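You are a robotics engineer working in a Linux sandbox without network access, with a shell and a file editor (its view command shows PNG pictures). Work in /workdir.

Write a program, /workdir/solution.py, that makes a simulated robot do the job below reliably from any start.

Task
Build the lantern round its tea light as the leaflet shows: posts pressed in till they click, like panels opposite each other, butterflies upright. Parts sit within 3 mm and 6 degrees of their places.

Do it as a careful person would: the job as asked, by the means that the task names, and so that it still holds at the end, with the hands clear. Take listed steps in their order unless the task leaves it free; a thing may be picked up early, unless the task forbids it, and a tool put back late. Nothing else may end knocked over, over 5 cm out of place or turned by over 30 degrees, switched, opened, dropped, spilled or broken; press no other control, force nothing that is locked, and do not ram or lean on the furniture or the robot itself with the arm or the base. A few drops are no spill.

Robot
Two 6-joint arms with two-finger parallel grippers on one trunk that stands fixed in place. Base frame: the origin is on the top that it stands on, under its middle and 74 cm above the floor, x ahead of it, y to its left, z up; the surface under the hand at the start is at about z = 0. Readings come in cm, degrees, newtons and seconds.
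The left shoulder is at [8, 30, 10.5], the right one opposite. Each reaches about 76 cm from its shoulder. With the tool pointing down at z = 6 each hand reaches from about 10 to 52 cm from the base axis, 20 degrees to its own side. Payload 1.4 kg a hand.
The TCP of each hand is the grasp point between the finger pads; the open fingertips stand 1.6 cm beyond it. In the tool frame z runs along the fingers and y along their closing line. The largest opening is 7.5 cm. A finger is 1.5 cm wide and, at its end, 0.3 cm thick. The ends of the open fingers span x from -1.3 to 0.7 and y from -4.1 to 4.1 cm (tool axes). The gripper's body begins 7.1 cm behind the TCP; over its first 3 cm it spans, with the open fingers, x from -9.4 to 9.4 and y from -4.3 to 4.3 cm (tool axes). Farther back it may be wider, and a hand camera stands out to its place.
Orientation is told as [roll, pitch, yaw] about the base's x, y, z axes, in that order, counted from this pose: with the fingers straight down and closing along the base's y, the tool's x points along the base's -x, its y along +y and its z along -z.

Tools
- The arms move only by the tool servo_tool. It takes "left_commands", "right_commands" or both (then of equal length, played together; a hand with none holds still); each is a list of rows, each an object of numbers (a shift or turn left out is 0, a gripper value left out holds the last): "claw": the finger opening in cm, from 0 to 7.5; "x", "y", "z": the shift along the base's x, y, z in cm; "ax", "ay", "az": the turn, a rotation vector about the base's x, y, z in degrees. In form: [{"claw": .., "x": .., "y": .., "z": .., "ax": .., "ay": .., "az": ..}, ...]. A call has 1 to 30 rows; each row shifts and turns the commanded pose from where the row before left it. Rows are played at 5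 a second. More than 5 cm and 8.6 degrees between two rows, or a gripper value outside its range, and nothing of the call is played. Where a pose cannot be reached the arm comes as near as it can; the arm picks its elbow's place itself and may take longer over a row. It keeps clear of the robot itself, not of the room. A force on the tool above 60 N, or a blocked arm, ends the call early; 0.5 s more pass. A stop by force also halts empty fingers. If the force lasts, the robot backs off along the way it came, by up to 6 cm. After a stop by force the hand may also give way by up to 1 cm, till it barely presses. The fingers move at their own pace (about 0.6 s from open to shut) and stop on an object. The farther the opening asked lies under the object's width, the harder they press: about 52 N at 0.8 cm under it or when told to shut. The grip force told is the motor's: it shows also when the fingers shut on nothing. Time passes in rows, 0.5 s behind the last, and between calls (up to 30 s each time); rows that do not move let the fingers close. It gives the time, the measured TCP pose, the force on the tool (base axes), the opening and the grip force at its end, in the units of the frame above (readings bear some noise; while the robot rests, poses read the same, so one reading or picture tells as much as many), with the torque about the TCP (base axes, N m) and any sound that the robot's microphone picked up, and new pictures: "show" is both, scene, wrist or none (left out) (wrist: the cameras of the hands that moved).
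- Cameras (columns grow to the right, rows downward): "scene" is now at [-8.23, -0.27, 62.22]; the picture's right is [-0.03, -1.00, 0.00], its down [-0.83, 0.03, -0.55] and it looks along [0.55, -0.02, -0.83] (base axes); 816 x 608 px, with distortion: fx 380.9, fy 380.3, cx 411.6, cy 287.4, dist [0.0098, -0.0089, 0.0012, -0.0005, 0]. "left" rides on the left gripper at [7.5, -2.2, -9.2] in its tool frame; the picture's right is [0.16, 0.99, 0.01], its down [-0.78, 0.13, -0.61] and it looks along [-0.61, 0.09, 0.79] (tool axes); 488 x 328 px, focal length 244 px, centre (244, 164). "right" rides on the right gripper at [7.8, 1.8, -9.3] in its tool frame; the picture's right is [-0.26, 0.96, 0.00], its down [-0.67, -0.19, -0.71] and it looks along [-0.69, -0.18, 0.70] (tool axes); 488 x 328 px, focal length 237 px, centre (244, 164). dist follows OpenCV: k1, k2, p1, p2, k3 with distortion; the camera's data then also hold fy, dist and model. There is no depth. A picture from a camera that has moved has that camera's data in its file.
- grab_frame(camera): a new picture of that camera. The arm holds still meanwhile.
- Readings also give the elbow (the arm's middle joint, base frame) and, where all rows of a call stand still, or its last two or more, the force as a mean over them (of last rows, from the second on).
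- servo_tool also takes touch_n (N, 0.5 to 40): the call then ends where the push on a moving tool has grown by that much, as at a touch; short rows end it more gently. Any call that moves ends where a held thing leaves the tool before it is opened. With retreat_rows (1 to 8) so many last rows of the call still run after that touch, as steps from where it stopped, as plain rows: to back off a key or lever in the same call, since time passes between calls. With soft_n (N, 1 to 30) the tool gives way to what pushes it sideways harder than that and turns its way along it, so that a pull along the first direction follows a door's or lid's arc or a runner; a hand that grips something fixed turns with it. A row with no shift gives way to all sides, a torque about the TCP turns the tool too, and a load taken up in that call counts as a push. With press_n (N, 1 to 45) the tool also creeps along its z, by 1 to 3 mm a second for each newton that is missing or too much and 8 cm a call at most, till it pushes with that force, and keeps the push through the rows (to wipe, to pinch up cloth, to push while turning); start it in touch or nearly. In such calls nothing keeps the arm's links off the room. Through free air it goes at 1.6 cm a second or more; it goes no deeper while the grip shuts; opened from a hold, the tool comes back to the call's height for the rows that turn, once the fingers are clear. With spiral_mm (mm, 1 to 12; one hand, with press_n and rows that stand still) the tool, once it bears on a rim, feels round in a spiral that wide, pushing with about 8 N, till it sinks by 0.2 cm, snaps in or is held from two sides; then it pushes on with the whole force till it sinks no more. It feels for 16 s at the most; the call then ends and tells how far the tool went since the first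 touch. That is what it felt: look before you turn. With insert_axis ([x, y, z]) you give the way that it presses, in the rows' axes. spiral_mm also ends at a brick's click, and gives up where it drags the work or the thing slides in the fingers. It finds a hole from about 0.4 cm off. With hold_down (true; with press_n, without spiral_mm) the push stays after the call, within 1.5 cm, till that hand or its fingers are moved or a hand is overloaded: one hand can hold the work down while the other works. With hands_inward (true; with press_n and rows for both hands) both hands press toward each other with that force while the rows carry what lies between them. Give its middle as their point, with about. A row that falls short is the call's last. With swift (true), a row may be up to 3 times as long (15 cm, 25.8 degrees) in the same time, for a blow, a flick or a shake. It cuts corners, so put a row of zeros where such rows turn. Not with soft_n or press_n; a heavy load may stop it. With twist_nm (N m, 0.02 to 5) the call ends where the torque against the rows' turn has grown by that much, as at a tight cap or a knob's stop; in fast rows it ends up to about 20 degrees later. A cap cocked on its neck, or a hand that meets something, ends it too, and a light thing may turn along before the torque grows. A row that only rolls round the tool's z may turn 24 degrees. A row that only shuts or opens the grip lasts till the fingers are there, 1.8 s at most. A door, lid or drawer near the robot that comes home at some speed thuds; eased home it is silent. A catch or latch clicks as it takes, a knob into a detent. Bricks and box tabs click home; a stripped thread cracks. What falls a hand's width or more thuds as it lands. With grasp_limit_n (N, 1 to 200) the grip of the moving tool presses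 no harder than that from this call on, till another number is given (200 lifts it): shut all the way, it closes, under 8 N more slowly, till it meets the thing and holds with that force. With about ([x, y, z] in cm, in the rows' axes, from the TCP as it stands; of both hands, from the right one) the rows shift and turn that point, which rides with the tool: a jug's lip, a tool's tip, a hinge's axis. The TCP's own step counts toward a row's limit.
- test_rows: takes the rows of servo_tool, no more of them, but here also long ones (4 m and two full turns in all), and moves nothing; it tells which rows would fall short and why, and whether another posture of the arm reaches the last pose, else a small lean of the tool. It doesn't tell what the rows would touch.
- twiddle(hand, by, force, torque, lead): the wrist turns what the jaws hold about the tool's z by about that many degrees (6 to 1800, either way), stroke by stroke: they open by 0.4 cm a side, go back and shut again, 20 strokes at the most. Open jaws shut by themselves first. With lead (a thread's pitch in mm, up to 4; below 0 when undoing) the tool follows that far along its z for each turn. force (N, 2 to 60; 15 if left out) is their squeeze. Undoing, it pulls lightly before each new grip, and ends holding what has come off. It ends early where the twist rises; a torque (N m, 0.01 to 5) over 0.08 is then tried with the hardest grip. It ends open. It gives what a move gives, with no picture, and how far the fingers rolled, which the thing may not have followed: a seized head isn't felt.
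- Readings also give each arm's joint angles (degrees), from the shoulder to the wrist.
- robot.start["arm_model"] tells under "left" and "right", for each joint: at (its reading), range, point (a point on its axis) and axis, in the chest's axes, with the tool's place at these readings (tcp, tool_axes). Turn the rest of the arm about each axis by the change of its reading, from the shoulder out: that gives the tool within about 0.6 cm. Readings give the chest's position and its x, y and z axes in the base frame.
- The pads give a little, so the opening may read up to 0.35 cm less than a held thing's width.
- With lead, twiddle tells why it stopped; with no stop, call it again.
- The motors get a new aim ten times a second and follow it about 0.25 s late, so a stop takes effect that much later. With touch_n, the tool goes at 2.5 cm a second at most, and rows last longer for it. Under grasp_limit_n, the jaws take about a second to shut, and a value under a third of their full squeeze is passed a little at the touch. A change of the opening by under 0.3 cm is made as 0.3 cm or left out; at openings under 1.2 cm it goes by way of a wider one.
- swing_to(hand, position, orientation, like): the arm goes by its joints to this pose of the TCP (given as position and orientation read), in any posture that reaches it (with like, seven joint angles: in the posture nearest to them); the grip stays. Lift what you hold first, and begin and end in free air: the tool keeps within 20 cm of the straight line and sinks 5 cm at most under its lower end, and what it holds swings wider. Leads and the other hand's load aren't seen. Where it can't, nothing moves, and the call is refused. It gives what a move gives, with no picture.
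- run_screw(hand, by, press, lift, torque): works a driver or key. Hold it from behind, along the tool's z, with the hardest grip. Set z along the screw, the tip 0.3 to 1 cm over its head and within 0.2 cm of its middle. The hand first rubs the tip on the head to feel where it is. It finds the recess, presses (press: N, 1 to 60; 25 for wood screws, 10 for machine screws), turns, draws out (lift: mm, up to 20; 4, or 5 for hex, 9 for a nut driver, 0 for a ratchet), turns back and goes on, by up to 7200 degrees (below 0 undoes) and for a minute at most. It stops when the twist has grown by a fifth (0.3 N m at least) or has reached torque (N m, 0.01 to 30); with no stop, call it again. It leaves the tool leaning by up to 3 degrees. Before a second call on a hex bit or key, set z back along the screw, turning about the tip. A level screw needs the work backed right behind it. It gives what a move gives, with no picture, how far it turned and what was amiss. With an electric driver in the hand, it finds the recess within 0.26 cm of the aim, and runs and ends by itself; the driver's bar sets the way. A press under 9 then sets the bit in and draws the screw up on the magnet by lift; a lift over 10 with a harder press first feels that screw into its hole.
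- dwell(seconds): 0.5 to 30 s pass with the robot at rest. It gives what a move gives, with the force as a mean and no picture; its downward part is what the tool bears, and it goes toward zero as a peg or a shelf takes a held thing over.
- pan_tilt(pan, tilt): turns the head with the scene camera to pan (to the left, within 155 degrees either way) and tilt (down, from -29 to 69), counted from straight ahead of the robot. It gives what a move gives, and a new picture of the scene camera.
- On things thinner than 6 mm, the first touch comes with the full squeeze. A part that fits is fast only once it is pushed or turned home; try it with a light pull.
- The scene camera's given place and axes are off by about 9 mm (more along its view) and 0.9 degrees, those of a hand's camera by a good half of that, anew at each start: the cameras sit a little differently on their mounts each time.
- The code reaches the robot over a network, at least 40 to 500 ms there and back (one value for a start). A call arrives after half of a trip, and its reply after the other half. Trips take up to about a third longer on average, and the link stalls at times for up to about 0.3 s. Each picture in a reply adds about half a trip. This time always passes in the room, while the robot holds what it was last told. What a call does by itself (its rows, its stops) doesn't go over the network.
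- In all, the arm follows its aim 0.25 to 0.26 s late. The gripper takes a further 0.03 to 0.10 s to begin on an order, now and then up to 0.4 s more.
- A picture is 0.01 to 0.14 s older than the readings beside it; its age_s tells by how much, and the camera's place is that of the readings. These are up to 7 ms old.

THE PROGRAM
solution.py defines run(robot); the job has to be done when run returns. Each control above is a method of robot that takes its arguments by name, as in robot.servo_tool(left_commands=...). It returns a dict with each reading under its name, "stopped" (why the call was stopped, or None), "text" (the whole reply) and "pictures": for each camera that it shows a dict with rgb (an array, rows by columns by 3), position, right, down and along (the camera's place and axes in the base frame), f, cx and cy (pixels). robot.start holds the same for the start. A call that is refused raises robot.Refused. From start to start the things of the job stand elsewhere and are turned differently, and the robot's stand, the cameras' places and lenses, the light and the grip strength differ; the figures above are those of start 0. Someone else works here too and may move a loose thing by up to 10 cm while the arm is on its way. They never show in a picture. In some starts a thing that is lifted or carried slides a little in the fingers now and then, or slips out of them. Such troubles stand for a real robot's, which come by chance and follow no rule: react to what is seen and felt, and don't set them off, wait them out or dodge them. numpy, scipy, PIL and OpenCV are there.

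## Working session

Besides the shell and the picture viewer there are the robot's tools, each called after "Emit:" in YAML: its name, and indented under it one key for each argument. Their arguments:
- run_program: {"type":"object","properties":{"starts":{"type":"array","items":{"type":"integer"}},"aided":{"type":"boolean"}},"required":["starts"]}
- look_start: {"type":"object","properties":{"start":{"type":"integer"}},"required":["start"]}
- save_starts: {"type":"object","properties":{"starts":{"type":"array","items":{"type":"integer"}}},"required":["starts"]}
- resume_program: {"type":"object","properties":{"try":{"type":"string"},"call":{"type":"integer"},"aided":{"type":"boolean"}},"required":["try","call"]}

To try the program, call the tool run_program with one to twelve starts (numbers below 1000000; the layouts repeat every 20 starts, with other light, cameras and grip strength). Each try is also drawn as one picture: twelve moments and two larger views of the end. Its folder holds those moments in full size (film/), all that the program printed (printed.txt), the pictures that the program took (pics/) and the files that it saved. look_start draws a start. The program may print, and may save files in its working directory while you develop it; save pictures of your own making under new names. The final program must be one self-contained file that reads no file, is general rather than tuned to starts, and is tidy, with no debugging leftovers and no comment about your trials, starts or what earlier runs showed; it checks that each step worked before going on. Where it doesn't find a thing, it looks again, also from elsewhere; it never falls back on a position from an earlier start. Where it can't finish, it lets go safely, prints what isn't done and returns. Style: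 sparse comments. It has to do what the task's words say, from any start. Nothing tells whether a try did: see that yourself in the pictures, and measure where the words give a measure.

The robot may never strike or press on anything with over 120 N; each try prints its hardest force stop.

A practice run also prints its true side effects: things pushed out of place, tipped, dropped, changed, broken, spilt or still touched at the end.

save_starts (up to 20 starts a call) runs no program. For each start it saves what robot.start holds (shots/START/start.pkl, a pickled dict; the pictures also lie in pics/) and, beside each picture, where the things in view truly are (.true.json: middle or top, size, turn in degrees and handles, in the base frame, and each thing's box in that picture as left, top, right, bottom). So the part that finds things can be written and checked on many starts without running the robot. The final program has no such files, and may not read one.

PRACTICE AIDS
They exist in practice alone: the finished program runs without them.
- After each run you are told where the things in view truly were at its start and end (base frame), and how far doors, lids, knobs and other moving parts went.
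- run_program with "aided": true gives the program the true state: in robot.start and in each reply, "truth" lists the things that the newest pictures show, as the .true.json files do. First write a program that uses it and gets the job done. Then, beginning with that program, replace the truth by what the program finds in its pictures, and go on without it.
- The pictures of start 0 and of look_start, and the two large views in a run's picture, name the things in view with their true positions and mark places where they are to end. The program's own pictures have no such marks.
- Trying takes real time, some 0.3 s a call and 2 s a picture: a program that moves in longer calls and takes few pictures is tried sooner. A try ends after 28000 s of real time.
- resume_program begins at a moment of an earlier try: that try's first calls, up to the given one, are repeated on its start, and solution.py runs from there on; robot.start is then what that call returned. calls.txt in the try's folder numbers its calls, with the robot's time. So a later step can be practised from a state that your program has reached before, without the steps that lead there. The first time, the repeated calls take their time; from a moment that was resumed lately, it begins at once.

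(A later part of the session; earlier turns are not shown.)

```bash
cd /workdir && cat src/things.py
```

```text
# ---------------------------------------------------------------- the things of the kit

BASE_TOP, SOCKET = 1.41, 3.64
POST_LENGTH, POST_HALF = 9.6, 0.648
PEG_LENGTH, PEG_HALF = 0.89, 0.36
POST_TOP = BASE_TOP + POST_LENGTH - PEG_LENGTH
PANEL_HALF = np.array([3.3, 0.1, 4.125])
EAVES, KNOB = 4.52, 0.95
PAD = np.array([-0.25, 0, 0.5])
TIP = np.array([0, 0, 1.6])


def quartered(edges):
    return np.vstack([apply(turned(yaw), edges) for yaw in (0, 90, 180, 270)])


def pinch(at, lean, pad=PAD):
    """The tool's pose in which this point of its fingers is at that place."""
    return tool_pose(at, 0, lean) @ shift(-pad)


class Thing:
    """A rigid thing at pose T, k times its nominal size, with the parts that stand in it.

    Its solids are boxes (middle, half sizes). It is searched for at its turns, in steps of one cell;
    spread tells how far (3 shifts, 3 turns) a fit may then move it.
    """

    solids = ()
    turns, cell = (0,), 0.2
    spread = (0.5, 0.5, 0.002, 0.01, 0.01, 4)

    def __init__(self, T, k=1.0):
        self.T, self.k = T, k
        self.parts = []

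    def edges(self, eye):
        """Pairs of a picture's feature and the edges that show in it, in the thing's frame."""
        return []

    def marks(self, eye):
        """Pairs of a feature and of points (brighter, darker) that tell the thing from afar."""
        marks = []
        for feature, edges in self.edges(eye):
            pairs = []
            for a, b, c in edges:
                across = unit(c - a - unit(b - a) * ((c - a) @ unit(b - a))) * 1.6 * self.cell
                n = min(8, int(norm(b - a) / (5 * self.cell)) + 1)
                pairs += [[p + across, p - across] for p in np.linspace(a, b, 2 * n + 1)[1::2]]
            marks.append((feature, np.array(pairs)))
        return marks

    def boxes(self, margin=0.0, T=None):
        T = self.T if T is None else T
        return [(T @ shift(np.multiply(at, self.k)), np.multiply(half, self.k) + margin) for at, half in self.solids]

    def move(self, T):
        for part in self.parts:
            part.T = T @ inv(self.T) @ part.T
        self.T = T

    def scan(self, view, span, turns=None, count=1, T=None, tilts=((0, 0),)):
        """Slides and turns the thing about T; gives the best scores with their poses."""
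        T, turns = self.T if T is None else T, turns or self.turns
        poses = [pose(rot([*tilt, 0]) @ rot(Z * turn) @ T[:3, :3], T[:3, 3]) for turn in turns for tilt in tilts]
        marks = [[(feature, pair) for feature, pairs in self.marks(apply(inv(P), view.eye) / self.k)
                  for pair in apply(P, pairs * self.k) - T[:3, 3]] for P in poses]
        n = int(span / self.cell)
        rim = 2 + int(max(np.abs(pair[:, :2]).max() for row in marks for _, pair in row) / self.cell)
        cells = np.stack(np.mgrid[-n - rim:n + rim + 1, -n - rim:n + rim + 1], -1) @ [X, Y]

        @lru_cache(None)
        def plane(feature, level):
            uv = view.project(T[:3, 3] + (cells + Z * level) * self.cell)
            clear = view.inside(uv) & (sample(view.hidden, uv) < 0.5)
            return np.where(clear, sample(getattr(view, feature), uv), np.nan)

        def patch(feature, offset):
            i, j, level = np.round(offset / self.cell).astype(int)
            return plane(feature, level)[rim + i:rim + i + 2 * n + 1, rim + j:rim + j + 2 * n + 1]

        scores = np.zeros((len(poses), 2 * n + 1, 2 * n + 1), np.float32)
        for index, row in enumerate(marks):
            for feature, (bright, dark) in row:
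                step = np.nan_to_num(patch(feature, bright) - patch(feature, dark), copy=False)
                scores[index] += step / (np.abs(step) + 20)
            scores[index] /= len(row)
        best, found = scores.max(0), []
        for _ in range(count):
            i, j = np.unravel_index(np.argmax(best), best.shape)
            found.append((best[i, j], shift(cells[rim + i, rim + j] * self.cell) @ poses[scores[:, i, j].argmax()]))
            cv2.circle(best, (int(j), int(i)), 12, -1, -1)
        return found

    def fit(self, views, T, hiding=(), spread=None, reaches=(4, 3, 2, 1.5, 1.5), pivot=(0, 0, 0), scaling=1e-5):
        """Draws the thing's edges, begun at T, onto the pictures; the result holds the pose T and size k."""
        def place(x):
            return T @ shift(pivot) @ pose(rot(x[3:6]), x[:3]) @ inv(shift(pivot))

        def hiders(x):
            own = [box for part in self.parts for box in part.boxes(-0.03, place(x) @ inv(self.T) @ part.T)]
            return [*hiding, *self.boxes(-0.08, place(x)), *own]

        sights = [Sight(view, lambda x, edges=edges: apply(place(x), edges * x[6]), getattr(view, feature), hiders)
                  for view in views for feature, edges in self.edges(apply(inv(T), view.eye) / self.k)]
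        fit = Fit(sights, np.r_[np.zeros(6), self.k], [*(spread or self.spread), scaling], reaches)
        fit.T, fit.k = place(fit.x), fit.x[6]
        return fit


class Leaflet(Thing):
    name = "leaflet"
    turns, cell, likely = range(-40, 41, 2), 0.5, 0.42
    LEAN = pose(rot(Y * 29.5), 0)
    RIM = [[0, 20.2, 14], [0, 20.2, 0], [0, 0, 0], [0, -20.2, 0], [0, -20.2, 14]]

    def edges(self, eye):
        edges = apply(self.LEAN, outline(self.RIM)[:4])
        return [("blue", edges), ("grey", edges)]

    def boxes(self, margin=0.0, T=None):
        return [((self.T if T is None else T) @ self.LEAN @ shift([5, 0, 15]), np.array([5, 22, 15]) + margin)]


class Lantern(Thing):
    name = "base"
    solids = [([0, 0, BASE_TOP / 2], [5, 5, BASE_TOP / 2])]
    turns, level, likely = range(-44, 46, 4), 0, 0.3

    def edges(self, eye):
        posts = [inv(self.T) @ part.T for part in self.parts if isinstance(part, Post)]
        sockets = [outline(CORNERS * 0.39 + corner * SOCKET + Z * BASE_TOP, -1) for corner in CORNERS
                   if all(corner @ T[:3, 3] < SOCKET for T in posts)]
        edges = [("pale", np.vstack([outline(CORNERS * 5 + Z * BASE_TOP), *sockets]))]
        if eye[2] > POST_TOP + 7:
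            edges += [("blue", apply(pose(T[:3, :3], T[:3, 3] / self.k), Post.TOP)) for T in posts]
        return edges

    def mimics(self, thing, T):
        """Whether what looks like a fallen post at T is only the bright strip along the base's rim."""
        ends = apply(inv(self.T) @ T, np.outer([4.4, -4.4], X) * self.k)[:, :2]
        return isinstance(thing, LyingPost) and norm(np.abs(ends) - 4.4 * self.k).max() < 0.9


class Rack(Thing):
    name = "rack"
    solids = [([0, 0, 0.6], [6.72, 8.44, 0.6]), ([-2.32, 0, 1.7], [3.9, 6.7, 0.5])]
    turns, cell, level, likely = range(0, 360, 4), 0.3, 0, 0.42
    ROWS = (-6.05, -2.02, 2.02, 6.05)

    def edges(self, eye):
        return [("wood", silhouette(eye, block(*self.solids[0])))]

    def rows(self, kind):
        if not self.parts:
            return self.ROWS
        return [(inv(self.T) @ part.T)[1, 3] / self.k for part in self.parts if isinstance(part, kind)]

    def marks(self, eye):
        dyed = [[[x, y, 8.8], [4.56, y + x / 4, 1.2]] for y in self.rows(Panel) for x in (-5.1, -3.2, -1.4, 0.5)]
        tops = [[[4.56, y, 9.96], [4.56 + x, y, 9.96]] for y in self.rows(Post) for x in (-1.2, 1.2)]
        stocked = [(feature, np.array(pairs)) for feature, pairs in (("dyed", dyed), ("blue", tops)) if pairs]
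        return super().marks(eye) + stocked

    def stock(self, view):
        """Notes its posts and panels; the two most teal of these are the butterfly panels."""
        slots = [self.T @ shift(np.array([-2.32, y, 9.3]) * self.k) for y in self.ROWS]
        band = np.linspace([-2.4, 0, -0.8], [2.4, 0, -0.8], 15)
        slots.sort(key=lambda T: np.median(sample(view.tint[..., 0], view.project(apply(T, band)))))
        self.parts = [Panel(T, self.k, colour) for T, colour in zip(slots, ("purple", "purple", "teal", "teal"))]
        self.parts += [Post(self.T @ shift(np.array([4.56, y, 9.96]) * self.k), self.k) for y in self.ROWS]


class Part(Thing):
    """A thing to be built in; T is at the middle of its top.

    It meets its seat's mouth at rise above the seat, is dipped in by dip, and is in once it has sunk by bite.
    It is aimed within leeway, and may be off by slides in the fingers and by play in its seat.
    While it is held, the camera looks at its cue, or past it through windows (shares of the picture's width).
    """

    likeness, lookalikes = (0, 90, 180, 270), (0,)
    span, tilts, reaches, needed = 1.3, ((0, 0),), (4, 3, 2, 1.5, 1.5), 0.6
    squeeze, lift, glides = 200, 2.5, (0,)
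    cue, windows, afar = np.zeros(3), (), 30
    leeway = (0.04, 0.04, 0.1, 0.4, 0.4, 0.4)

    def __init__(self, T, k):
        super().__init__(T, k)
        self.sighting = self.origin = self.lying = None
        self.clicked = False

    @property
    def foot(self):
        return shift(-Z * self.height * self.k)

    @property
    def alike(self):
        """The turns of its frame that leave it as it is."""
        return [turned(yaw) for yaw in self.likeness]

    def outline(self):
        return np.vstack([apply(T, box_points(half, 1.6)) for T, half in self.boxes(T=np.eye(4))])

    def held(self):
        """The model by which the hand's camera sees it between the fingers."""
        return self

    def pad(self, view, T):
        return apply(inv(T) @ view.tool, PAD)

    def swung(self, view, T):
        pad = self.pad(view, T)
        return [T @ shift(pad) @ pose(rot(Y * angle), 0) @ shift(-pad) for angle in range(-15, 16)]

    def slips(self, view):
        """Groups of poses that it may have slipped to, each after how much better they must fit to be believed."""
        return [(0.025, [T @ shift([slant * slide, 0, slide]) for T in self.swung(view, self.T)
                         for slide in np.arange(-2.1, 0.5, 0.15) for slant in (-0.25, 0, 0.25)])]

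    def in_hand(self, view, hiding):
        """Fits it as it hangs between the pads, where it may have slid or swung from T."""
        def fitted(T):
            return self.fit([view], T, hiding, self.slides, pivot=self.pad(view, T))

        sights = [Sight(view, lambda T, edges=edges: apply(T, edges * self.k), blur(getattr(view, feature), 1.2))
                  for feature, edges in self.edges(apply(inv(self.T), view.eye) / self.k)]
        for sight in sights:
            sight.lay(self.T)
        best = fitted(self.T)
        for doubt, poses in self.slips(view):
            if best.share + doubt < 1:
                poses.sort(key=lambda T: -sum(sight.support(T).sum() for sight in sights))
                moved = best_fit(map(fitted, poses[:3]))
                trace("slips", doubt, best.share, moved.share)
                best = moved if moved.share > best.share + doubt else best
        return best

    def convinces(self, fit, view):
        return fit.share > self.needed and fit.count >= 15

    def plausible(self, view, T, hiding):
        """Whether a place that the search has turned up is worth a closer look."""
        return True

    def spot(self, view, span, hiding):
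        """Finds the part near where it is thought to be; tells whether it did."""
        likeliest = self.scan(view, span, tilts=self.tilts)[0][1]
        starts = [likeliest @ turned(yaw) for yaw in self.lookalikes] + [self.T]
        fit = best_fit(self.fit([view], T, hiding, reaches=self.reaches) for T in starts)
        trace("spot", self.name, fit.share, fit.count, gap(fit.T, self.T))
        if not self.convinces(fit, view):
            return False
        self.T = min((fit.T @ turn for turn in self.alike), key=lambda T: norm(gap(T, self.T)))
        return True

    def confirm(self, view, hiding):
        """Tells whether the part is still where it was seen; with that earlier view, its distance is measured too."""
        before = self.T[:3, 3]
        if not self.spot(view, 1.3, hiding):
            return False
        if self.sighting:
            ray = unit(self.T[:3, 3] - view.eye)
            slant, off = np.cross([ray, before - self.T[:3, 3]], unit(before - self.sighting.eye))
            crossing = shift(ray * (slant @ off) / (slant @ slant + 0.01)) @ self.T
            fit = self.fit([self.sighting, view], crossing, hiding, (0.5, 0.5, 0.6, *self.spread[3:]), self.reaches)
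            trace("stereo", fit.share, norm(slant), gap(crossing, self.T)[:3], gap(fit.T, self.T))
            self.sighting = view
            if fit.share > 0.65:
                self.T = fit.T
        return True


class Post(Part):
    name = "post"
    solids = [([0, 0, -POST_LENGTH / 2], [POST_HALF, POST_HALF, POST_LENGTH / 2])]
    turns, cell, level, likely = range(0, 90, 9), 0.07, POST_LENGTH, 0.66
    spread, reaches = (0.3, 0.3, 0.002, 0.01, 0.01, 6), (2.5, 2, 1.5, 1.5)
    height, width, opening, lift = POST_LENGTH, 1.28, 2.8, 4.0
    rise, dip, bite = PEG_LENGTH, 0.45, 0.25
    cue = -Z * 11
    leeway = (0.035, 0.035, 0.1, 0.6, 0.6, 0.8)
    play = (0.2, 0.2, 0.05, 0.01, 0.01, 3)
    TOP = quartered([[[0.64, 0.27, 0], [0.64, 0.64, 0], [0.3, 0.3, 0]],
                     [[0.27, 0.64, 0], [0.64, 0.64, 0], [0.3, 0.3, 0]],
                     [[0.3, 0.27, 0], [0.64, 0.27, 0], [0.6, 0.6, 0]],
                     [[0.27, 0.3, 0], [0.27, 0.64, 0], [0.6, 0.6, 0]],
                     [[0.3, -0.27, 0], [0.3, 0.27, 0], [0, 0, 0]]])

    def edges(self, eye):
        return [("blue", self.TOP)] + (self.flanks(eye) if self.sighting else [])

    def marks(self, eye):
        return super().marks(eye)[:1]

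    def flanks(self, eye):
        edges = silhouette(eye, block(-Z * 3.5, [POST_HALF, POST_HALF, 3.5]))
        return [("colour", edges[edges[:, 0, 2] != edges[:, 1, 2]])]

    def confirm(self, view, hiding):
        flanks = PostFlanks(self.T, self.k)
        return super().confirm(view, hiding) or flanks.fit([view], self.T, hiding, reaches=(1.5,)).share > 0.6

    def held(self):
        return HeldPost(self.T, self.k)

    def fallen(self):
        return LyingPost(self)

    def grips(self):
        """Poses of the tool in the part's frame, each after its cost."""
        return [(abs(lean - 15) / 15 + (3 - depth) / 1.5, pinch(-Z * depth, lean))
                for lean in (5, 15, 22, 30, 38) for depth in (3, 2.2)]


class PostFlanks(Post):
    spread = (0.03, 0.03, 0.002, 0.3, 0.3, 0.5)

    def edges(self, eye):
        return self.flanks(eye)


class HeldPost(Post):
    solids = ()
    slides = (0.05, 0.04, 0.02, 0.4, 0.5, 0.5)

    def edges(self, eye):
        o, p, end, neck = POST_HALF, PEG_HALF, -POST_LENGTH, PEG_LENGTH - POST_LENGTH
        back = -X if abs(eye[1]) > 1.5 * o else Z
        lines = [([o, o, neck] + 1.3 * back, [o, o, neck], Y), ([o, o, neck], [o, p + 0.1, neck], -Z),
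                 ([p, p, end] + 0.4 * back, [p, p, end], Y), ([p, p, end], [p, -p, end], -Z),
                 ([p, -p, end], [p, -p, end + 0.4], -Y), ([o, -0.26, neck], [o, -o, neck], -Z),
                 ([o, -o, neck], [o, -o, neck + 1.5], -Y)]
        rounded = np.array([[a, b, a + 0.1 * out] for a, b, out in lines]) - X * 0.05
        return [("pale", rounded * [*np.sign(eye[:2]), 1])]

    def slide(self, view):
        """How far it has slid up from T, told by where the dark line of its groove ends."""
        near = np.sign(apply(inv(self.T), view.eye))
        z = np.arange(self.pad(view, self.T)[2] - 1.5, 2, 0.02)
        lines = [[POST_HALF * near[0], y * near[1], 0] for y in (-0.42, 0.02, 0.42)] + z[:, None, None] * Z
        light = sample(view.light, view.project(apply(self.T, lines * self.k)))
        groove = np.clip(light[:, ::2] - light[:, 1:2], -0.1, 0.1).mean(1)
        return z[np.argmax(np.cumsum(groove - 0.04))] * self.k + 0.04

    def slips(self, view):
        return [(0.2, self.swung(view, self.T))]


class Panel(Part):
    """Where the hand has no room to follow, it is let glide down the last of its grooves."""

    solids, likeness = [(-Z * PANEL_HALF, PANEL_HALF)], (0, 180)
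    turns, cell = range(-8, 9, 2), 0.1
    spread = (0.3, 0.3, 0.002, 3, 0.01, 3)
    height, width, opening, lift = 2 * PANEL_HALF[2], 0.2, 2.3, 4.2
    rise, dip, bite = POST_TOP - BASE_TOP, 0.7, 0.5
    glides = (0, 0.7, 1.4, 2.1, 2.8, 3.5)
    cue = np.array([-3.6, 0, -8.9])
    play = (0.04, 0.2, 0.3, 1, 0.3, 2)
    RIM = np.vstack([s * np.array([[3.3, 0, 3.9], [3.08, 0, 4.125], [-3.08, 0, 4.125], [-3.3, 0, 3.9]])
                     for s in (1, -1)]) - Z * PANEL_HALF

    def __init__(self, T, k, colour):
        super().__init__(T, k)
        self.colour, self.name = colour, colour + " panel"

    def edges(self, eye):
        return [(self.colour, silhouette(eye, np.vstack([self.RIM + Y * 0.1, self.RIM - Y * 0.1])))]

    def held(self):
        return HeldPanel(self.T, self.k, self.colour)

    def fallen(self):
        return LyingPanel(self)

    def grips(self):
        return [(abs(lean - 10) / 15 + abs(depth - 3.2) / 2 + abs(along) / 3, pinch([along, 0, -depth], lean))
                for lean, depth, along in product((2, 10, 16, 22, 29, 36, 44), (2.2, 3.2, 4.4), (-2.2, -1.2, 0))]


class HeldPanel(Panel):
    """Seen edge-on, its face mirrors the surroundings; the near rim and its bright upper chamfer stand out."""

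    solids = ()
    slides = (0.07, 0.04, 0.2, 0.4, 0.3, 0.5)

    def edges(self, eye):
        foot, knee, top = self.RIM[[7, 0, 1]] * [np.sign(eye[0]), 1, 1]
        sides = [[foot + Y * y, knee + Y * y, foot] for y in (0.1, -0.1)]
        tip, *chamfer = [[a + Y * 0.1, a - Y * 0.1, b] for a, b in ((foot, knee), (knee, top), (top, knee))]
        return super().edges(eye) + [(self.colour, np.array(sides + [tip] * 6)), ("blue", np.array(chamfer * 5))]

    def slips(self, view):
        slid = [self.T @ shift(Z * z) for z in np.arange(-2.4, 1.5, 0.06)]
        return [(0.025, slid), (0.09, [swung for T in slid for swung in self.swung(view, T)])]


class TeaLight(Part):
    name = "tea light"
    solids, likeness = [([0, 0, -0.75], [1.5, 1.5, 0.75])], range(0, 360, 6)
    level, likely, span = 2.5, 0.58, 3
    spread = (0.5, 0.5, 0.6, 0.01, 0.01, 0.01)
    height, width, opening, squeeze = 1.5, 3.6, 5.2, 8
    rise, dip, bite = 0.5, 0.4, 0.12
    windows, afar = (0.5,), 16
    leeway = (0.05, 0.05, 0.12, 1, 1, 5)
    slides = (0.1, 0.04, 0.1, 0.4, 2, 0.01)
    play = (0.2, 0.2, 0.2, 0.01, 0.01, 3)
    RIM = outline(circle(1.79, -0.07, 20))

    def edges(self, eye):
        return [("blue", self.RIM)]

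    def marks(self, eye):
        rim = super().marks(eye)[0][1]
        wall = [[0.5 * p * [1, 1, 0], p] for p in circle(1.8, -0.8) if unit(p[:2]) @ unit(eye[:2]) > 0.3]
        return [("blue", rim), ("grey", rim[::2]), ("pale", np.vstack([rim * [[0.4], [1.05]], wall, wall]))]

    def convinces(self, fit, view):
        """From close by, the dark wick tells it from the base's empty ring, and that it is the right way up."""
        middle = sample(view.light, view.project(apply(fit.T, box_points([0.45, 0.45, 0], 0.06))))
        far = norm((view.tool - fit.T)[:3, 3]) > 4.5
        return super().convinces(fit, view) and (far or np.median(middle) - middle.min() > 0.045)

    def held(self):
        return ShadedTeaLight(self.T, self.k)

    def grips(self):
        return [(abs(lean - 3) / 8, pinch(-Z * self.k, lean, TIP))
                for lean in (-37, -31, -24, -16, -7, 3, 12, 22, 30, 35, 39, 42)]


class ShadedTeaLight(TeaLight):
    def edges(self, eye):
        return [("colour", self.RIM)]


class Roof(Part):
    name = "roof"
    solids = [([0, 0, -4.93], [4.71, 4.71, 0.42]), ([0, 0, -4], [3.1, 3.1, 0.55]),
              ([0, 0, -2.9], [1.44, 1.44, 0.53]), ([0, 0, -1.1], [0.95, 0.95, 1.1])]
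    turns, level, likely, span = range(0, 90, 6), 6.36, 0.42, 3
    tilts = [(a, b) for a in range(-10, 11, 5) for b in range(-10, 11, 5) if a * a + b * b < 150]
    spread, reaches = (0.5, 0.5, 0.7, 4, 4, 4), (7, 5, 4, 3, 2, 1.5)
    height, width, opening = 5.36, 1.85, 3.8
    rise, dip, bite = 0.74, 0.55, 0.33
    windows = (0.15, 0.85)
    leeway = (0.04, 0.04, 0.12, 0.5, 0.5, 0.5)
    slides = (0.2, 0.1, 0.2, 2, 3, 2)
    play = spread
    SLOPE = unit([3.265, 0, -2.15])
    DOTS = np.array([[2.59, y, 1.396 - EAVES] for y in (-1.15, 0, 1.15)])

    def edges(self, eye):
        eaves, top, ring = CORNERS * 4.71 - Z * EAVES, CORNERS * 1.445 + Z * (2.15 - EAVES), circle(0.25, 0, 8)
        dots = np.vstack([outline(dot + ring[:, :1] * self.SLOPE + ring[:, 1:2] * Y, -1) for dot in self.DOTS])
        frame = np.vstack([outline(eaves), outline(top), np.stack([eaves, top, 0 * top], 1)])
        return [("colour", frame), ("pale", quartered(dots))]

    def marks(self, eye):
        side = unit(np.cross(eye, Z))
        disc = circle(1, 0, 12)[:, :2] @ [side, unit(np.cross(eye, side))]
        knob = np.stack([0.45 * disc, 1.45 * disc], 1) - Z * KNOB
        eaves = quartered([[[4.1, y, 0.4 - EAVES], [5.5, y, -EAVES]] for y in (-3.3, -1.1, 1.1, 3.3)])
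        dots = quartered([[dot + 0.65 * s * self.SLOPE, dot] for dot in self.DOTS for s in (1, -1)])
        marks = [("teal", knob), ("pale", knob[:, ::-1]), ("grey", eaves)]
        return marks + [("pale", dots)] if norm(eye) < 45 else marks

    def grips(self):
        return [(abs(lean - 10) / 10, pinch(-Z * KNOB * self.k, lean)) for lean in (-8, 2, 10, 18, 27, 36)]


class Lying(Part):
    """A part that has fallen over; z is normal to its upper face, and x points to its top."""

    likeness, lookalikes = (0,), (0, 180)
    turns, cell = range(0, 180, 6), 0.25
    spread, reaches = (0.6, 0.6, 0.8, 10, 10, 6), (8, 6, 4, 3, 2, 1.5)

    def __init__(self, part):
        super().__init__(shift(part.T[:3, 3]), part.k)
        self.part, self.name, self.origin = part, "fallen " + part.name, self.T

    @property
    def standing(self):
        """The part's own frame in this one."""
        return pose(self.AXES, np.array([self.part.height / 2, 0, -self.height / 2]) * self.k)

    def grips(self):
        return [(abs(lean) / 12 + (x + 2.9), upright([x, 0, 0.3 - self.height], yaw) @ pinch([0, 0, 0], lean, TIP))
                for lean, x, yaw in product((-20, -10, 0, 10, 20, 30), (-2.9, -2.2, -1.5, 0.5, 2.8), (0, 180))]

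    def odd_grips(self, boxes):
        """Grips that only serve to get it out from among the boxes."""
        return []


class LyingPost(Lying):
    solids = [(-Z * POST_HALF, [POST_LENGTH / 2, POST_HALF, POST_HALF])]
    level, likely, needed = 2.3, 0.4, 0.8
    tilts = [(0, 0), (12, 0), (-12, 0), (0, 12), (0, -12)]
    spread = (0.6, 0.6, 0.8, 2, 8, 6)
    height, width, opening = 2 * POST_HALF, Post.width, 3.1
    topward = np.zeros(3)
    AXES = np.array([-Z, Y, X]).T
    ENDS = np.array([[[[s * x, y, 0] for y in (-0.45, 0, 0.45)] for x in np.linspace(4.05, 4.6, 6)] for s in (1, -1)])

    def edges(self, eye):
        end, neck = POST_LENGTH / 2, PEG_LENGTH - POST_LENGTH / 2
        face = outline([[neck, -POST_HALF, 0], [end, -POST_HALF, 0], [end, POST_HALF, 0], [neck, POST_HALF, 0]])[:3]
        peg = outline([[neck, PEG_HALF, 0], [-end, PEG_HALF, 0], [-end, -PEG_HALF, 0], [neck, -PEG_HALF, 0]])[:3]
        return [("blue", np.vstack([face, face[1:2], face[1:2]] + [peg + Z * (PEG_HALF - POST_HALF)] * 3))]

    def marks(self, eye):
        sides = [[[x, 0.4 * s, 0], [x, 1.3 * s, -0.6]] for x in np.linspace(-4, 4, 6) for s in (1, -1)]
        ends = [[[4.3 * s, y, 0], [5.6 * s, y, -0.6]] for y in (-0.3, 0.3) for s in (1, -1)]
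        return [(feature, np.array(sides + ends)) for feature in ("blue", "grey")]

    def odd_grips(self, boxes):
        """Rolled and skewed ones; fingers that close askew turn it, and that takes room."""
        grips = []
        for x, skew in product((-3.2, 0, 4), (0, 25, -25)):
            at = upright(X * x, skew)
            hemmed = max(0, -clearance(apply(self.T @ at @ shift(-X * x), self.outline()), boxes).min())
            for lean, roll, yaw in product(range(-30, 31, 15), (0, 14, -14, 26, -26), (0, 180)):
                tips = at @ pose(rot(X * roll) @ rot(Z * yaw), Z * (0.3 + abs(roll) / 50 - self.height))
                effort = np.abs([lean / 15, roll / 10, skew / 12, x / 3, 10 * hemmed]).sum()
                grips.append((effort, tips @ pinch([0, 0, 0], lean, TIP)))
        return grips

    def plausible(self, view, T, hiding):
        fits = [self.fit([view], T @ turned(yaw), hiding, reaches=self.reaches) for yaw in self.lookalikes]
        return self.convinces(best_fit(fits), view)

    def spot(self, view, span, hiding):
        """Its peg is bright in the middle, and its grooved top at the sides; the latest views count the most."""
        found = super().spot(view, span, hiding)
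        ends = apply(self.T, self.ENDS * self.k)
        if found and view.shows(ends).all() and not behind(view.eye, ends.reshape(-1, 3), hiding).any():
            top, peg = sample(view.light, view.project(ends)).mean(1) @ [1, -2, 1]
            self.topward = 0.7 * self.topward + (top - peg) * self.T[:3, 0]
        if self.topward @ self.T[:3, 0] < 0:
            self.T = self.T @ turned(180)
        return found


class LyingPanel(Lying):
    solids = [(-Z * 0.1, PANEL_HALF[[2, 0, 1]])]
    level, likely = 1.2, 0.45
    tilts = [(a, b) for a in range(-51, 52, 17) for b in range(-51, 52, 17) if a * a + b * b < 3000]
    height, width, opening, squeeze = 0.2, 2 * PANEL_HALF[0], 7.5, 15
    AXES = np.array([Y, Z, X]).T
    DOTS = np.array([[x, 0.78 * n, 0] for x in (3.3, -3.3) for n in range(-3, 4)])
    WINGS = [outline(circle(radius, 0) + [x, y, 0])[:8] * [1, s, 1]
             for x, y, radius in ((1.55, 1.72, 0.8), (-1.5, 1.36, 0.6)) for s in (1, -1)]

    def __init__(self, part):
        super().__init__(part)
        self.likeness, self.motif = ((0,), self.WINGS) if part.colour == "teal" else ((0, 180), [])

    def edges(self, eye):
        white = [outline(circle(0.17, 0, 4) + dot) for dot in self.DOTS] + self.motif
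        return [(self.part.colour, outline(CORNERS * PANEL_HALF[[2, 0, 1]])), ("pale", np.vstack(white))]

    def marks(self, eye):
        rim = np.array([[3.7, y, 0] for y in (-2.4, 0, 2.4)] + [[x, 2.9, 0] for x in (-3, -1, 1, 3)])
        rim = np.stack([rim, rim + np.array([X] * 3 + [Y] * 4)], 1)
        motif = np.array([[[2.7, 2.6 * s, 0], [1.45, 1.45 * s, 0]] for s in (1, -1)])
        dots = np.stack([self.DOTS, self.DOTS * [0.86, 1, 1]], 1)
        marks = [(self.part.colour, np.vstack([rim, -rim, motif, -motif]))]
        return marks + [("pale", dots[::2])] if norm(eye) < 28 else marks
```

```bash
cd /workdir && sed -n 320,548p src/job.py
```

```text
            miss = gap(part.T @ poised(grip), arm.tool)
            if norm(miss[:2]) < 0.8 and norm(miss[3:]) < 5:
                break
        arm.trim(part.T @ poised(grip), Z, (0.12, 0.12, 0.3, 1, 1, 1))
        arm.line(part.T @ grip, 0.3)
        arm.look()
        arm.trim(part.T @ grip, Z, (0.06, 0.06, 0.12, 0.6, 0.6, 0.8))
        trace("at", gap(part.T @ grip, arm.tool))
        if norm(gap(part.T @ grip, arm.tool)[:3]) > 0.5:
            return False
        if isinstance(part, Lying):
            arm.nod(TOUCH)
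        return True

    def take(self, arm, part, grip):
        if self.approach(arm, part, grip):
            arm.grip(0, part.squeeze)
        if abs(arm.opening - part.width * part.k) > 0.4:
            self.let_go(arm, part)
            raise Failed(f"the fingers did not close on the {part.name}")
        hold = inv(arm.tool) @ part.T
        across, upward = Y * np.sign(hold[1, 1]), unit(hold[:3, 2] * [1, 0, 1])
        self.hold = self.grasp = pose(np.array([np.cross(across, upward), across, upward]).T, hold[:3, 3] * [1, 0, 1])
        self.held, self.slid, arm.heard, arm.load = part, 0.0, "", apply(self.hold, part.outline())
        if self.other(arm).offers:
            self.release(self.other(arm))
        else:
            part.origin = part.T
        self.forget(part)
        if part.origin is part.T and not arm.line(shift(Z * part.lift) @ arm.tool):
            raise Failed(f"the {part.name} did not come up")

    def let_go(self, arm, part):
        arm.relax()
        arm.grip(part.opening)
        self.held, arm.load = None, np.zeros((0, 3))
        arm.line(shift(part.T[:3, 2] * max(1.5, 2.5 - (inv(part.T) @ arm.tool)[2, 3])) @ arm.tool)

    def hang(self, arm, T):
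        self.held.T, self.hold = T, inv(arm.tool) @ T
        arm.load = apply(self.hold, self.held.outline())
        slid = (inv(self.grasp) @ self.hold)[2, 3]
        if abs(slid - self.slid) > 0.2:
            self.slid = slid

    def gauge(self, arm, part, view, afar=False):
        """Measures how the part sits between the fingers; tells whether that is known now."""
        part.T = view.tool @ self.grasp @ shift(Z * self.slid)
        if isinstance(part, Post):
            slide = min(part.held().slide(view), max(-self.slid, 0))
            trace("slide", slide)
            if abs(slide) > (0.15 if afar else 0.27):
                self.hang(arm, part.T @ shift(Z * slide))
            # Near the base the post mirrors it, and its tip does not stand out.
            if not afar:
                return abs(slide) <= 0.27
        fit = part.held().in_hand(view, self.boxes(margin=0.05))
        trace("gauge", fit.share, fit.count, gap(inv(view.tool @ self.hold) @ fit.T, np.eye(4)))
        if fit.share < 0.55 or fit.count < 10:
            return False
        self.hang(arm, fit.T)
        return True

    def inspect(self, arm, part):
        """Looks from well above at the lantern, and at the held part against it."""
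        for turn in (0, 0, 30, -30):
            view = self.close_up(apply(self.lantern.T, Z * 2.9), part.afar, turn, arm)
            if not self.track(view, self.in_the_way(view.tool)):
                self.find_lantern()
            elif self.gauge(arm, part, view, afar=True):
                return
        raise Failed(f"the {part.name} is not to be seen in the fingers")

    def watch(self, arm, part):
        """Looks where the lantern is; tells whether it is known how the part sits in the fingers."""
        view = arm.look()
        if arm.opening < 0.3 * part.width:
            raise Failed(f"the {part.name} has slipped out")
        if not (self.track(view, self.in_the_way(view.tool))
                or self.track(self.overview(), self.in_the_way(view.tool, 0.3) + arm.boxes(), 0.17)):
            raise Failed("the lantern is no longer where it was")
        return self.gauge(arm, part, view)

    def hover(self, arm, part, target):
        """Brings the part's foot to the target, given in the lantern's frame; false if the part's hold is in doubt."""
        def goal(height=0.0):
            return shift(Z * height) @ self.lantern.T @ target @ inv(self.hold @ part.foot)

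        if norm(gap(goal(0.5), arm.tool)[:3]) > 1.5:
            height = next((z for z in (1.5, 1.0) if joint_room(arm.model.joints(goal(z))) > 1), 0.5)
            arm.travel(goal(height), self.obstacles(arm))
            if not self.watch(arm, part):
                return False
        for _ in range(5):
            foot = self.hold @ part.foot
            miss = gap(goal() @ foot, arm.tool @ foot)
            if (np.abs(miss) < 1.5 * np.array(part.leeway)).all():
                break
            if norm(miss[:3]) > 0.5 or norm(miss[3:]) > 2 or miss[2] > 0.2:
                arm.line(goal(0.25))
            arm.trim(goal(), foot[:3, 3], part.leeway)
            if not self.watch(arm, part):
                return False
        return norm(gap(goal() @ foot, arm.tool @ foot)[:2]) < 0.2

    def dip(self, arm, part, depth, enough):
        """Nods the part down till its depth is enough or it bears on something."""
        rate = -arm.rates((self.hold @ part.foot)[:3, 3])[2, 1]
        for extra in (1.3, 1.8, 1.8, 1.8, 1.8):
            before = depth()
            angle = max(part.dip - before, 0.1) / rate + extra
            arm.nod([*np.linspace(1.2, angle, 4), angle, angle])
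            if depth() > enough or (extra > 1.3 and depth() < before + 0.15):
                return

    def enter(self, arm, part, seat):
        """Brings the part through the mouth of its seat, feeling round where it does not go in at once.

        Touch tells what the picture cannot: how far along the line of sight a post's peg is.
        So a post that has moved in the fingers first sounds the base beside its socket.
        """
        mouth, post = shift(Z * part.rise * part.k) @ seat @ part.foot, isinstance(part, Post)
        beside = mouth @ shift(-0.7 * Y * np.sign(mouth[:3, 1] @ mouth[:3, 3]))
        felt = np.eye(4) if part.lying else self.grasp
        bias, floor, misses, sure = np.zeros(3), 0.0, 0, True

        def depth():
            return (self.lantern.T @ mouth - arm.tool @ self.hold @ part.foot)[2, 3] - floor

        for _ in range(14):
            if not sure:
                self.inspect(arm, part)
            sounding = post and norm(((self.hold - felt) @ part.foot)[:3, 3]) > 0.2
            rate = arm.rates((self.hold @ part.foot)[:3, 3])[:3, 1]
            feel = rot(Z * 137.5 * misses)[0] * 0.05 * np.sqrt(max(0, misses - 1))
            off = 0.6 * rate / rate[2] if sounding else 0.25 * rate / rate[2] + bias + feel
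            sure = self.hover(arm, part, shift(off @ self.lantern.T[:3, :3]) @ (beside if sounding else mouth))
            trace("HOVER", sure, sounding, 10 * gap(inv(self.lantern.T @ mouth) @ arm.tool @ self.hold @ part.foot, np.eye(4)))
            if sure:
                self.dip(arm, part, depth, 1.5 if sounding else part.bite + 0.05)
                sure = self.watch(arm, part)
                trace("SOUND" if sounding else "DIP", part.name, misses, 10 * gap(inv(self.lantern.T @ mouth) @ arm.tool @ self.hold @ part.foot, np.eye(4)), arm.force)
                if sounding and sure:
                    floor, felt, misses = floor + depth() - 0.05, self.hold, 0
                elif not sounding and depth() > part.bite:
                    if self.press(arm, part, shift(-Z * floor) @ seat) if post else self.lower(arm, part, seat):
                        return
                    felt, sure = np.eye(4), sure and not post
                if post and abs(depth()) < 0.4:
                    ray = (arm.tool @ (self.hold @ part.foot - arm.model.mount))[:3, 3]
                    bias = -(floor + depth()) * ray / ray[2]
                misses += 1
                sure = sure and misses % 3 > 0
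            arm.relax()
            arm.line(shift(Z * max(0.3, depth() + 0.6)) @ arm.tool)
        raise Failed(f"the {part.name} does not go in")

    def press(self, arm, part, seat):
        """Presses a post in; tells whether it clicked, or else is seen to be so deep that it stands by itself."""
        part.clicked = self.click(arm, (self.hold @ part.foot)[:3, 3], (arm.tool @ self.hold - seat)[2, 3])
        if not part.clicked:
            view = arm.look()
            part.T = view.tool @ self.hold
            self.hang(arm, part.T @ shift(Z * part.held().slide(view)))
            trace("UNCLICKED", self.slid, (part.T - seat)[2, 3])
        return part.clicked or (part.T - seat)[2, 3] < 0.35

    def lower(self, arm, part, seat):
        """Slides the part down in stages, as far as the hand has room; tells whether it got far enough."""
        def left():
            return (arm.tool @ self.hold - self.lantern.T @ seat)[2, 3]

        T, boxes, openings = self.lantern.T @ seat @ inv(self.hold), self.obstacles(arm), (part.width, part.opening)
        early = next((z for z in part.glides if arm.room(arm.reach(shift(Z * z) @ T), boxes, openings, False) > 0.2),
                     part.glides[-1])
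        for height in np.linspace(left(), early or -0.35, int(abs(left() - early) / 1.6) + 2)[1:]:
            arm.line(shift(Z * height) @ T)
            trace("lower", height, left(), arm.force)
            if left() > max(height, -0.2) + 0.6:
                return left() < part.glides[-1] / 2
        return True

    def click(self, arm, point, travel):
        """Pushes ever harder till the fingers slip or the part is heard to snap in; tells whether it was."""
        q, level = arm.reach(shift(-Z * travel) @ arm.tool), apply(arm.tool, point)[2] - travel
        for force in range(6, 55, 6):
            if arm.clicked or apply(arm.tool, point)[2] < level - 0.4 - 0.02 * force or not arm.bear(q, point, force):
                break
        arm.relax()
        return arm.clicked

    def push_down(self, part, seat):
        """Presses a standing part home with the shut fingertips; tells whether it clicked."""
        top, tip, ways = part.T[:3, 3], np.array([0.45, 0, 1.6]), []
        for arm, turn, lean in product(self.arms, (0, 40, -40), (4, 10, 18, 26, 34)):
            T = upright(top + Z * 0.3, arm.bearing(top) + turn) @ pinch([0, 0, 0], lean, tip)
            cost = self.strain(arm, [T, shift(Z * 1.5) @ T], self.obstacles(arm, part), [0])
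            if cost < np.inf:
                cost += 3 * arm.hampered(T, tip) + lean / 15 + abs(turn) / 80 + (arm is not self.busy)
                ways.append((cost, arm, T))
        if not ways:
            return False
        _, arm, T = min(ways, key=first)
        self.engage(arm)
        arm.grip(0)
        arm.travel(shift(Z * 1.2) @ T, self.obstacles(arm))
        for _ in range(2):
            arm.look()
            arm.trim(T, tip, (0.05, 0.05, 0.12, 2, 2, 3))
        arm.heard = ""
        arm.nod(TOUCH)
        self.click(arm, tip, apply(arm.tool, tip)[2] - seat[2, 3])
        arm.line(shift(Z * 1.5) @ T)
        return arm.clicked

    def seated(self, arm, part, seat):
        """Measures the part against its place, from up to three sides."""
        views, needed = [], 1 + isinstance(part, TeaLight)
        model = part.held() if isinstance(part, TeaLight) else part
        for turn in (None, 40, -40, 0):
            views.append(arm.look() if turn is None else self.close_up(part.T[:3, 3] - Z * 2, 24, turn, arm))
            self.track(views[-1])
            place = self.lantern.T @ seat
            fit = model.fit(views[-needed:], place, self.boxes(part, 0.05), part.play)
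            off = gap(inv(place) @ fit.T, np.eye(4))
            off[2] = max(off[2], 0)
            trace("SEATED", part.name, turn, fit.share, fit.count, off)
            if len(views) >= needed and part.convinces(fit, views[0]) and norm(off[:3]) < 0.28 and norm(off[3:]) < 5:
                return True
```

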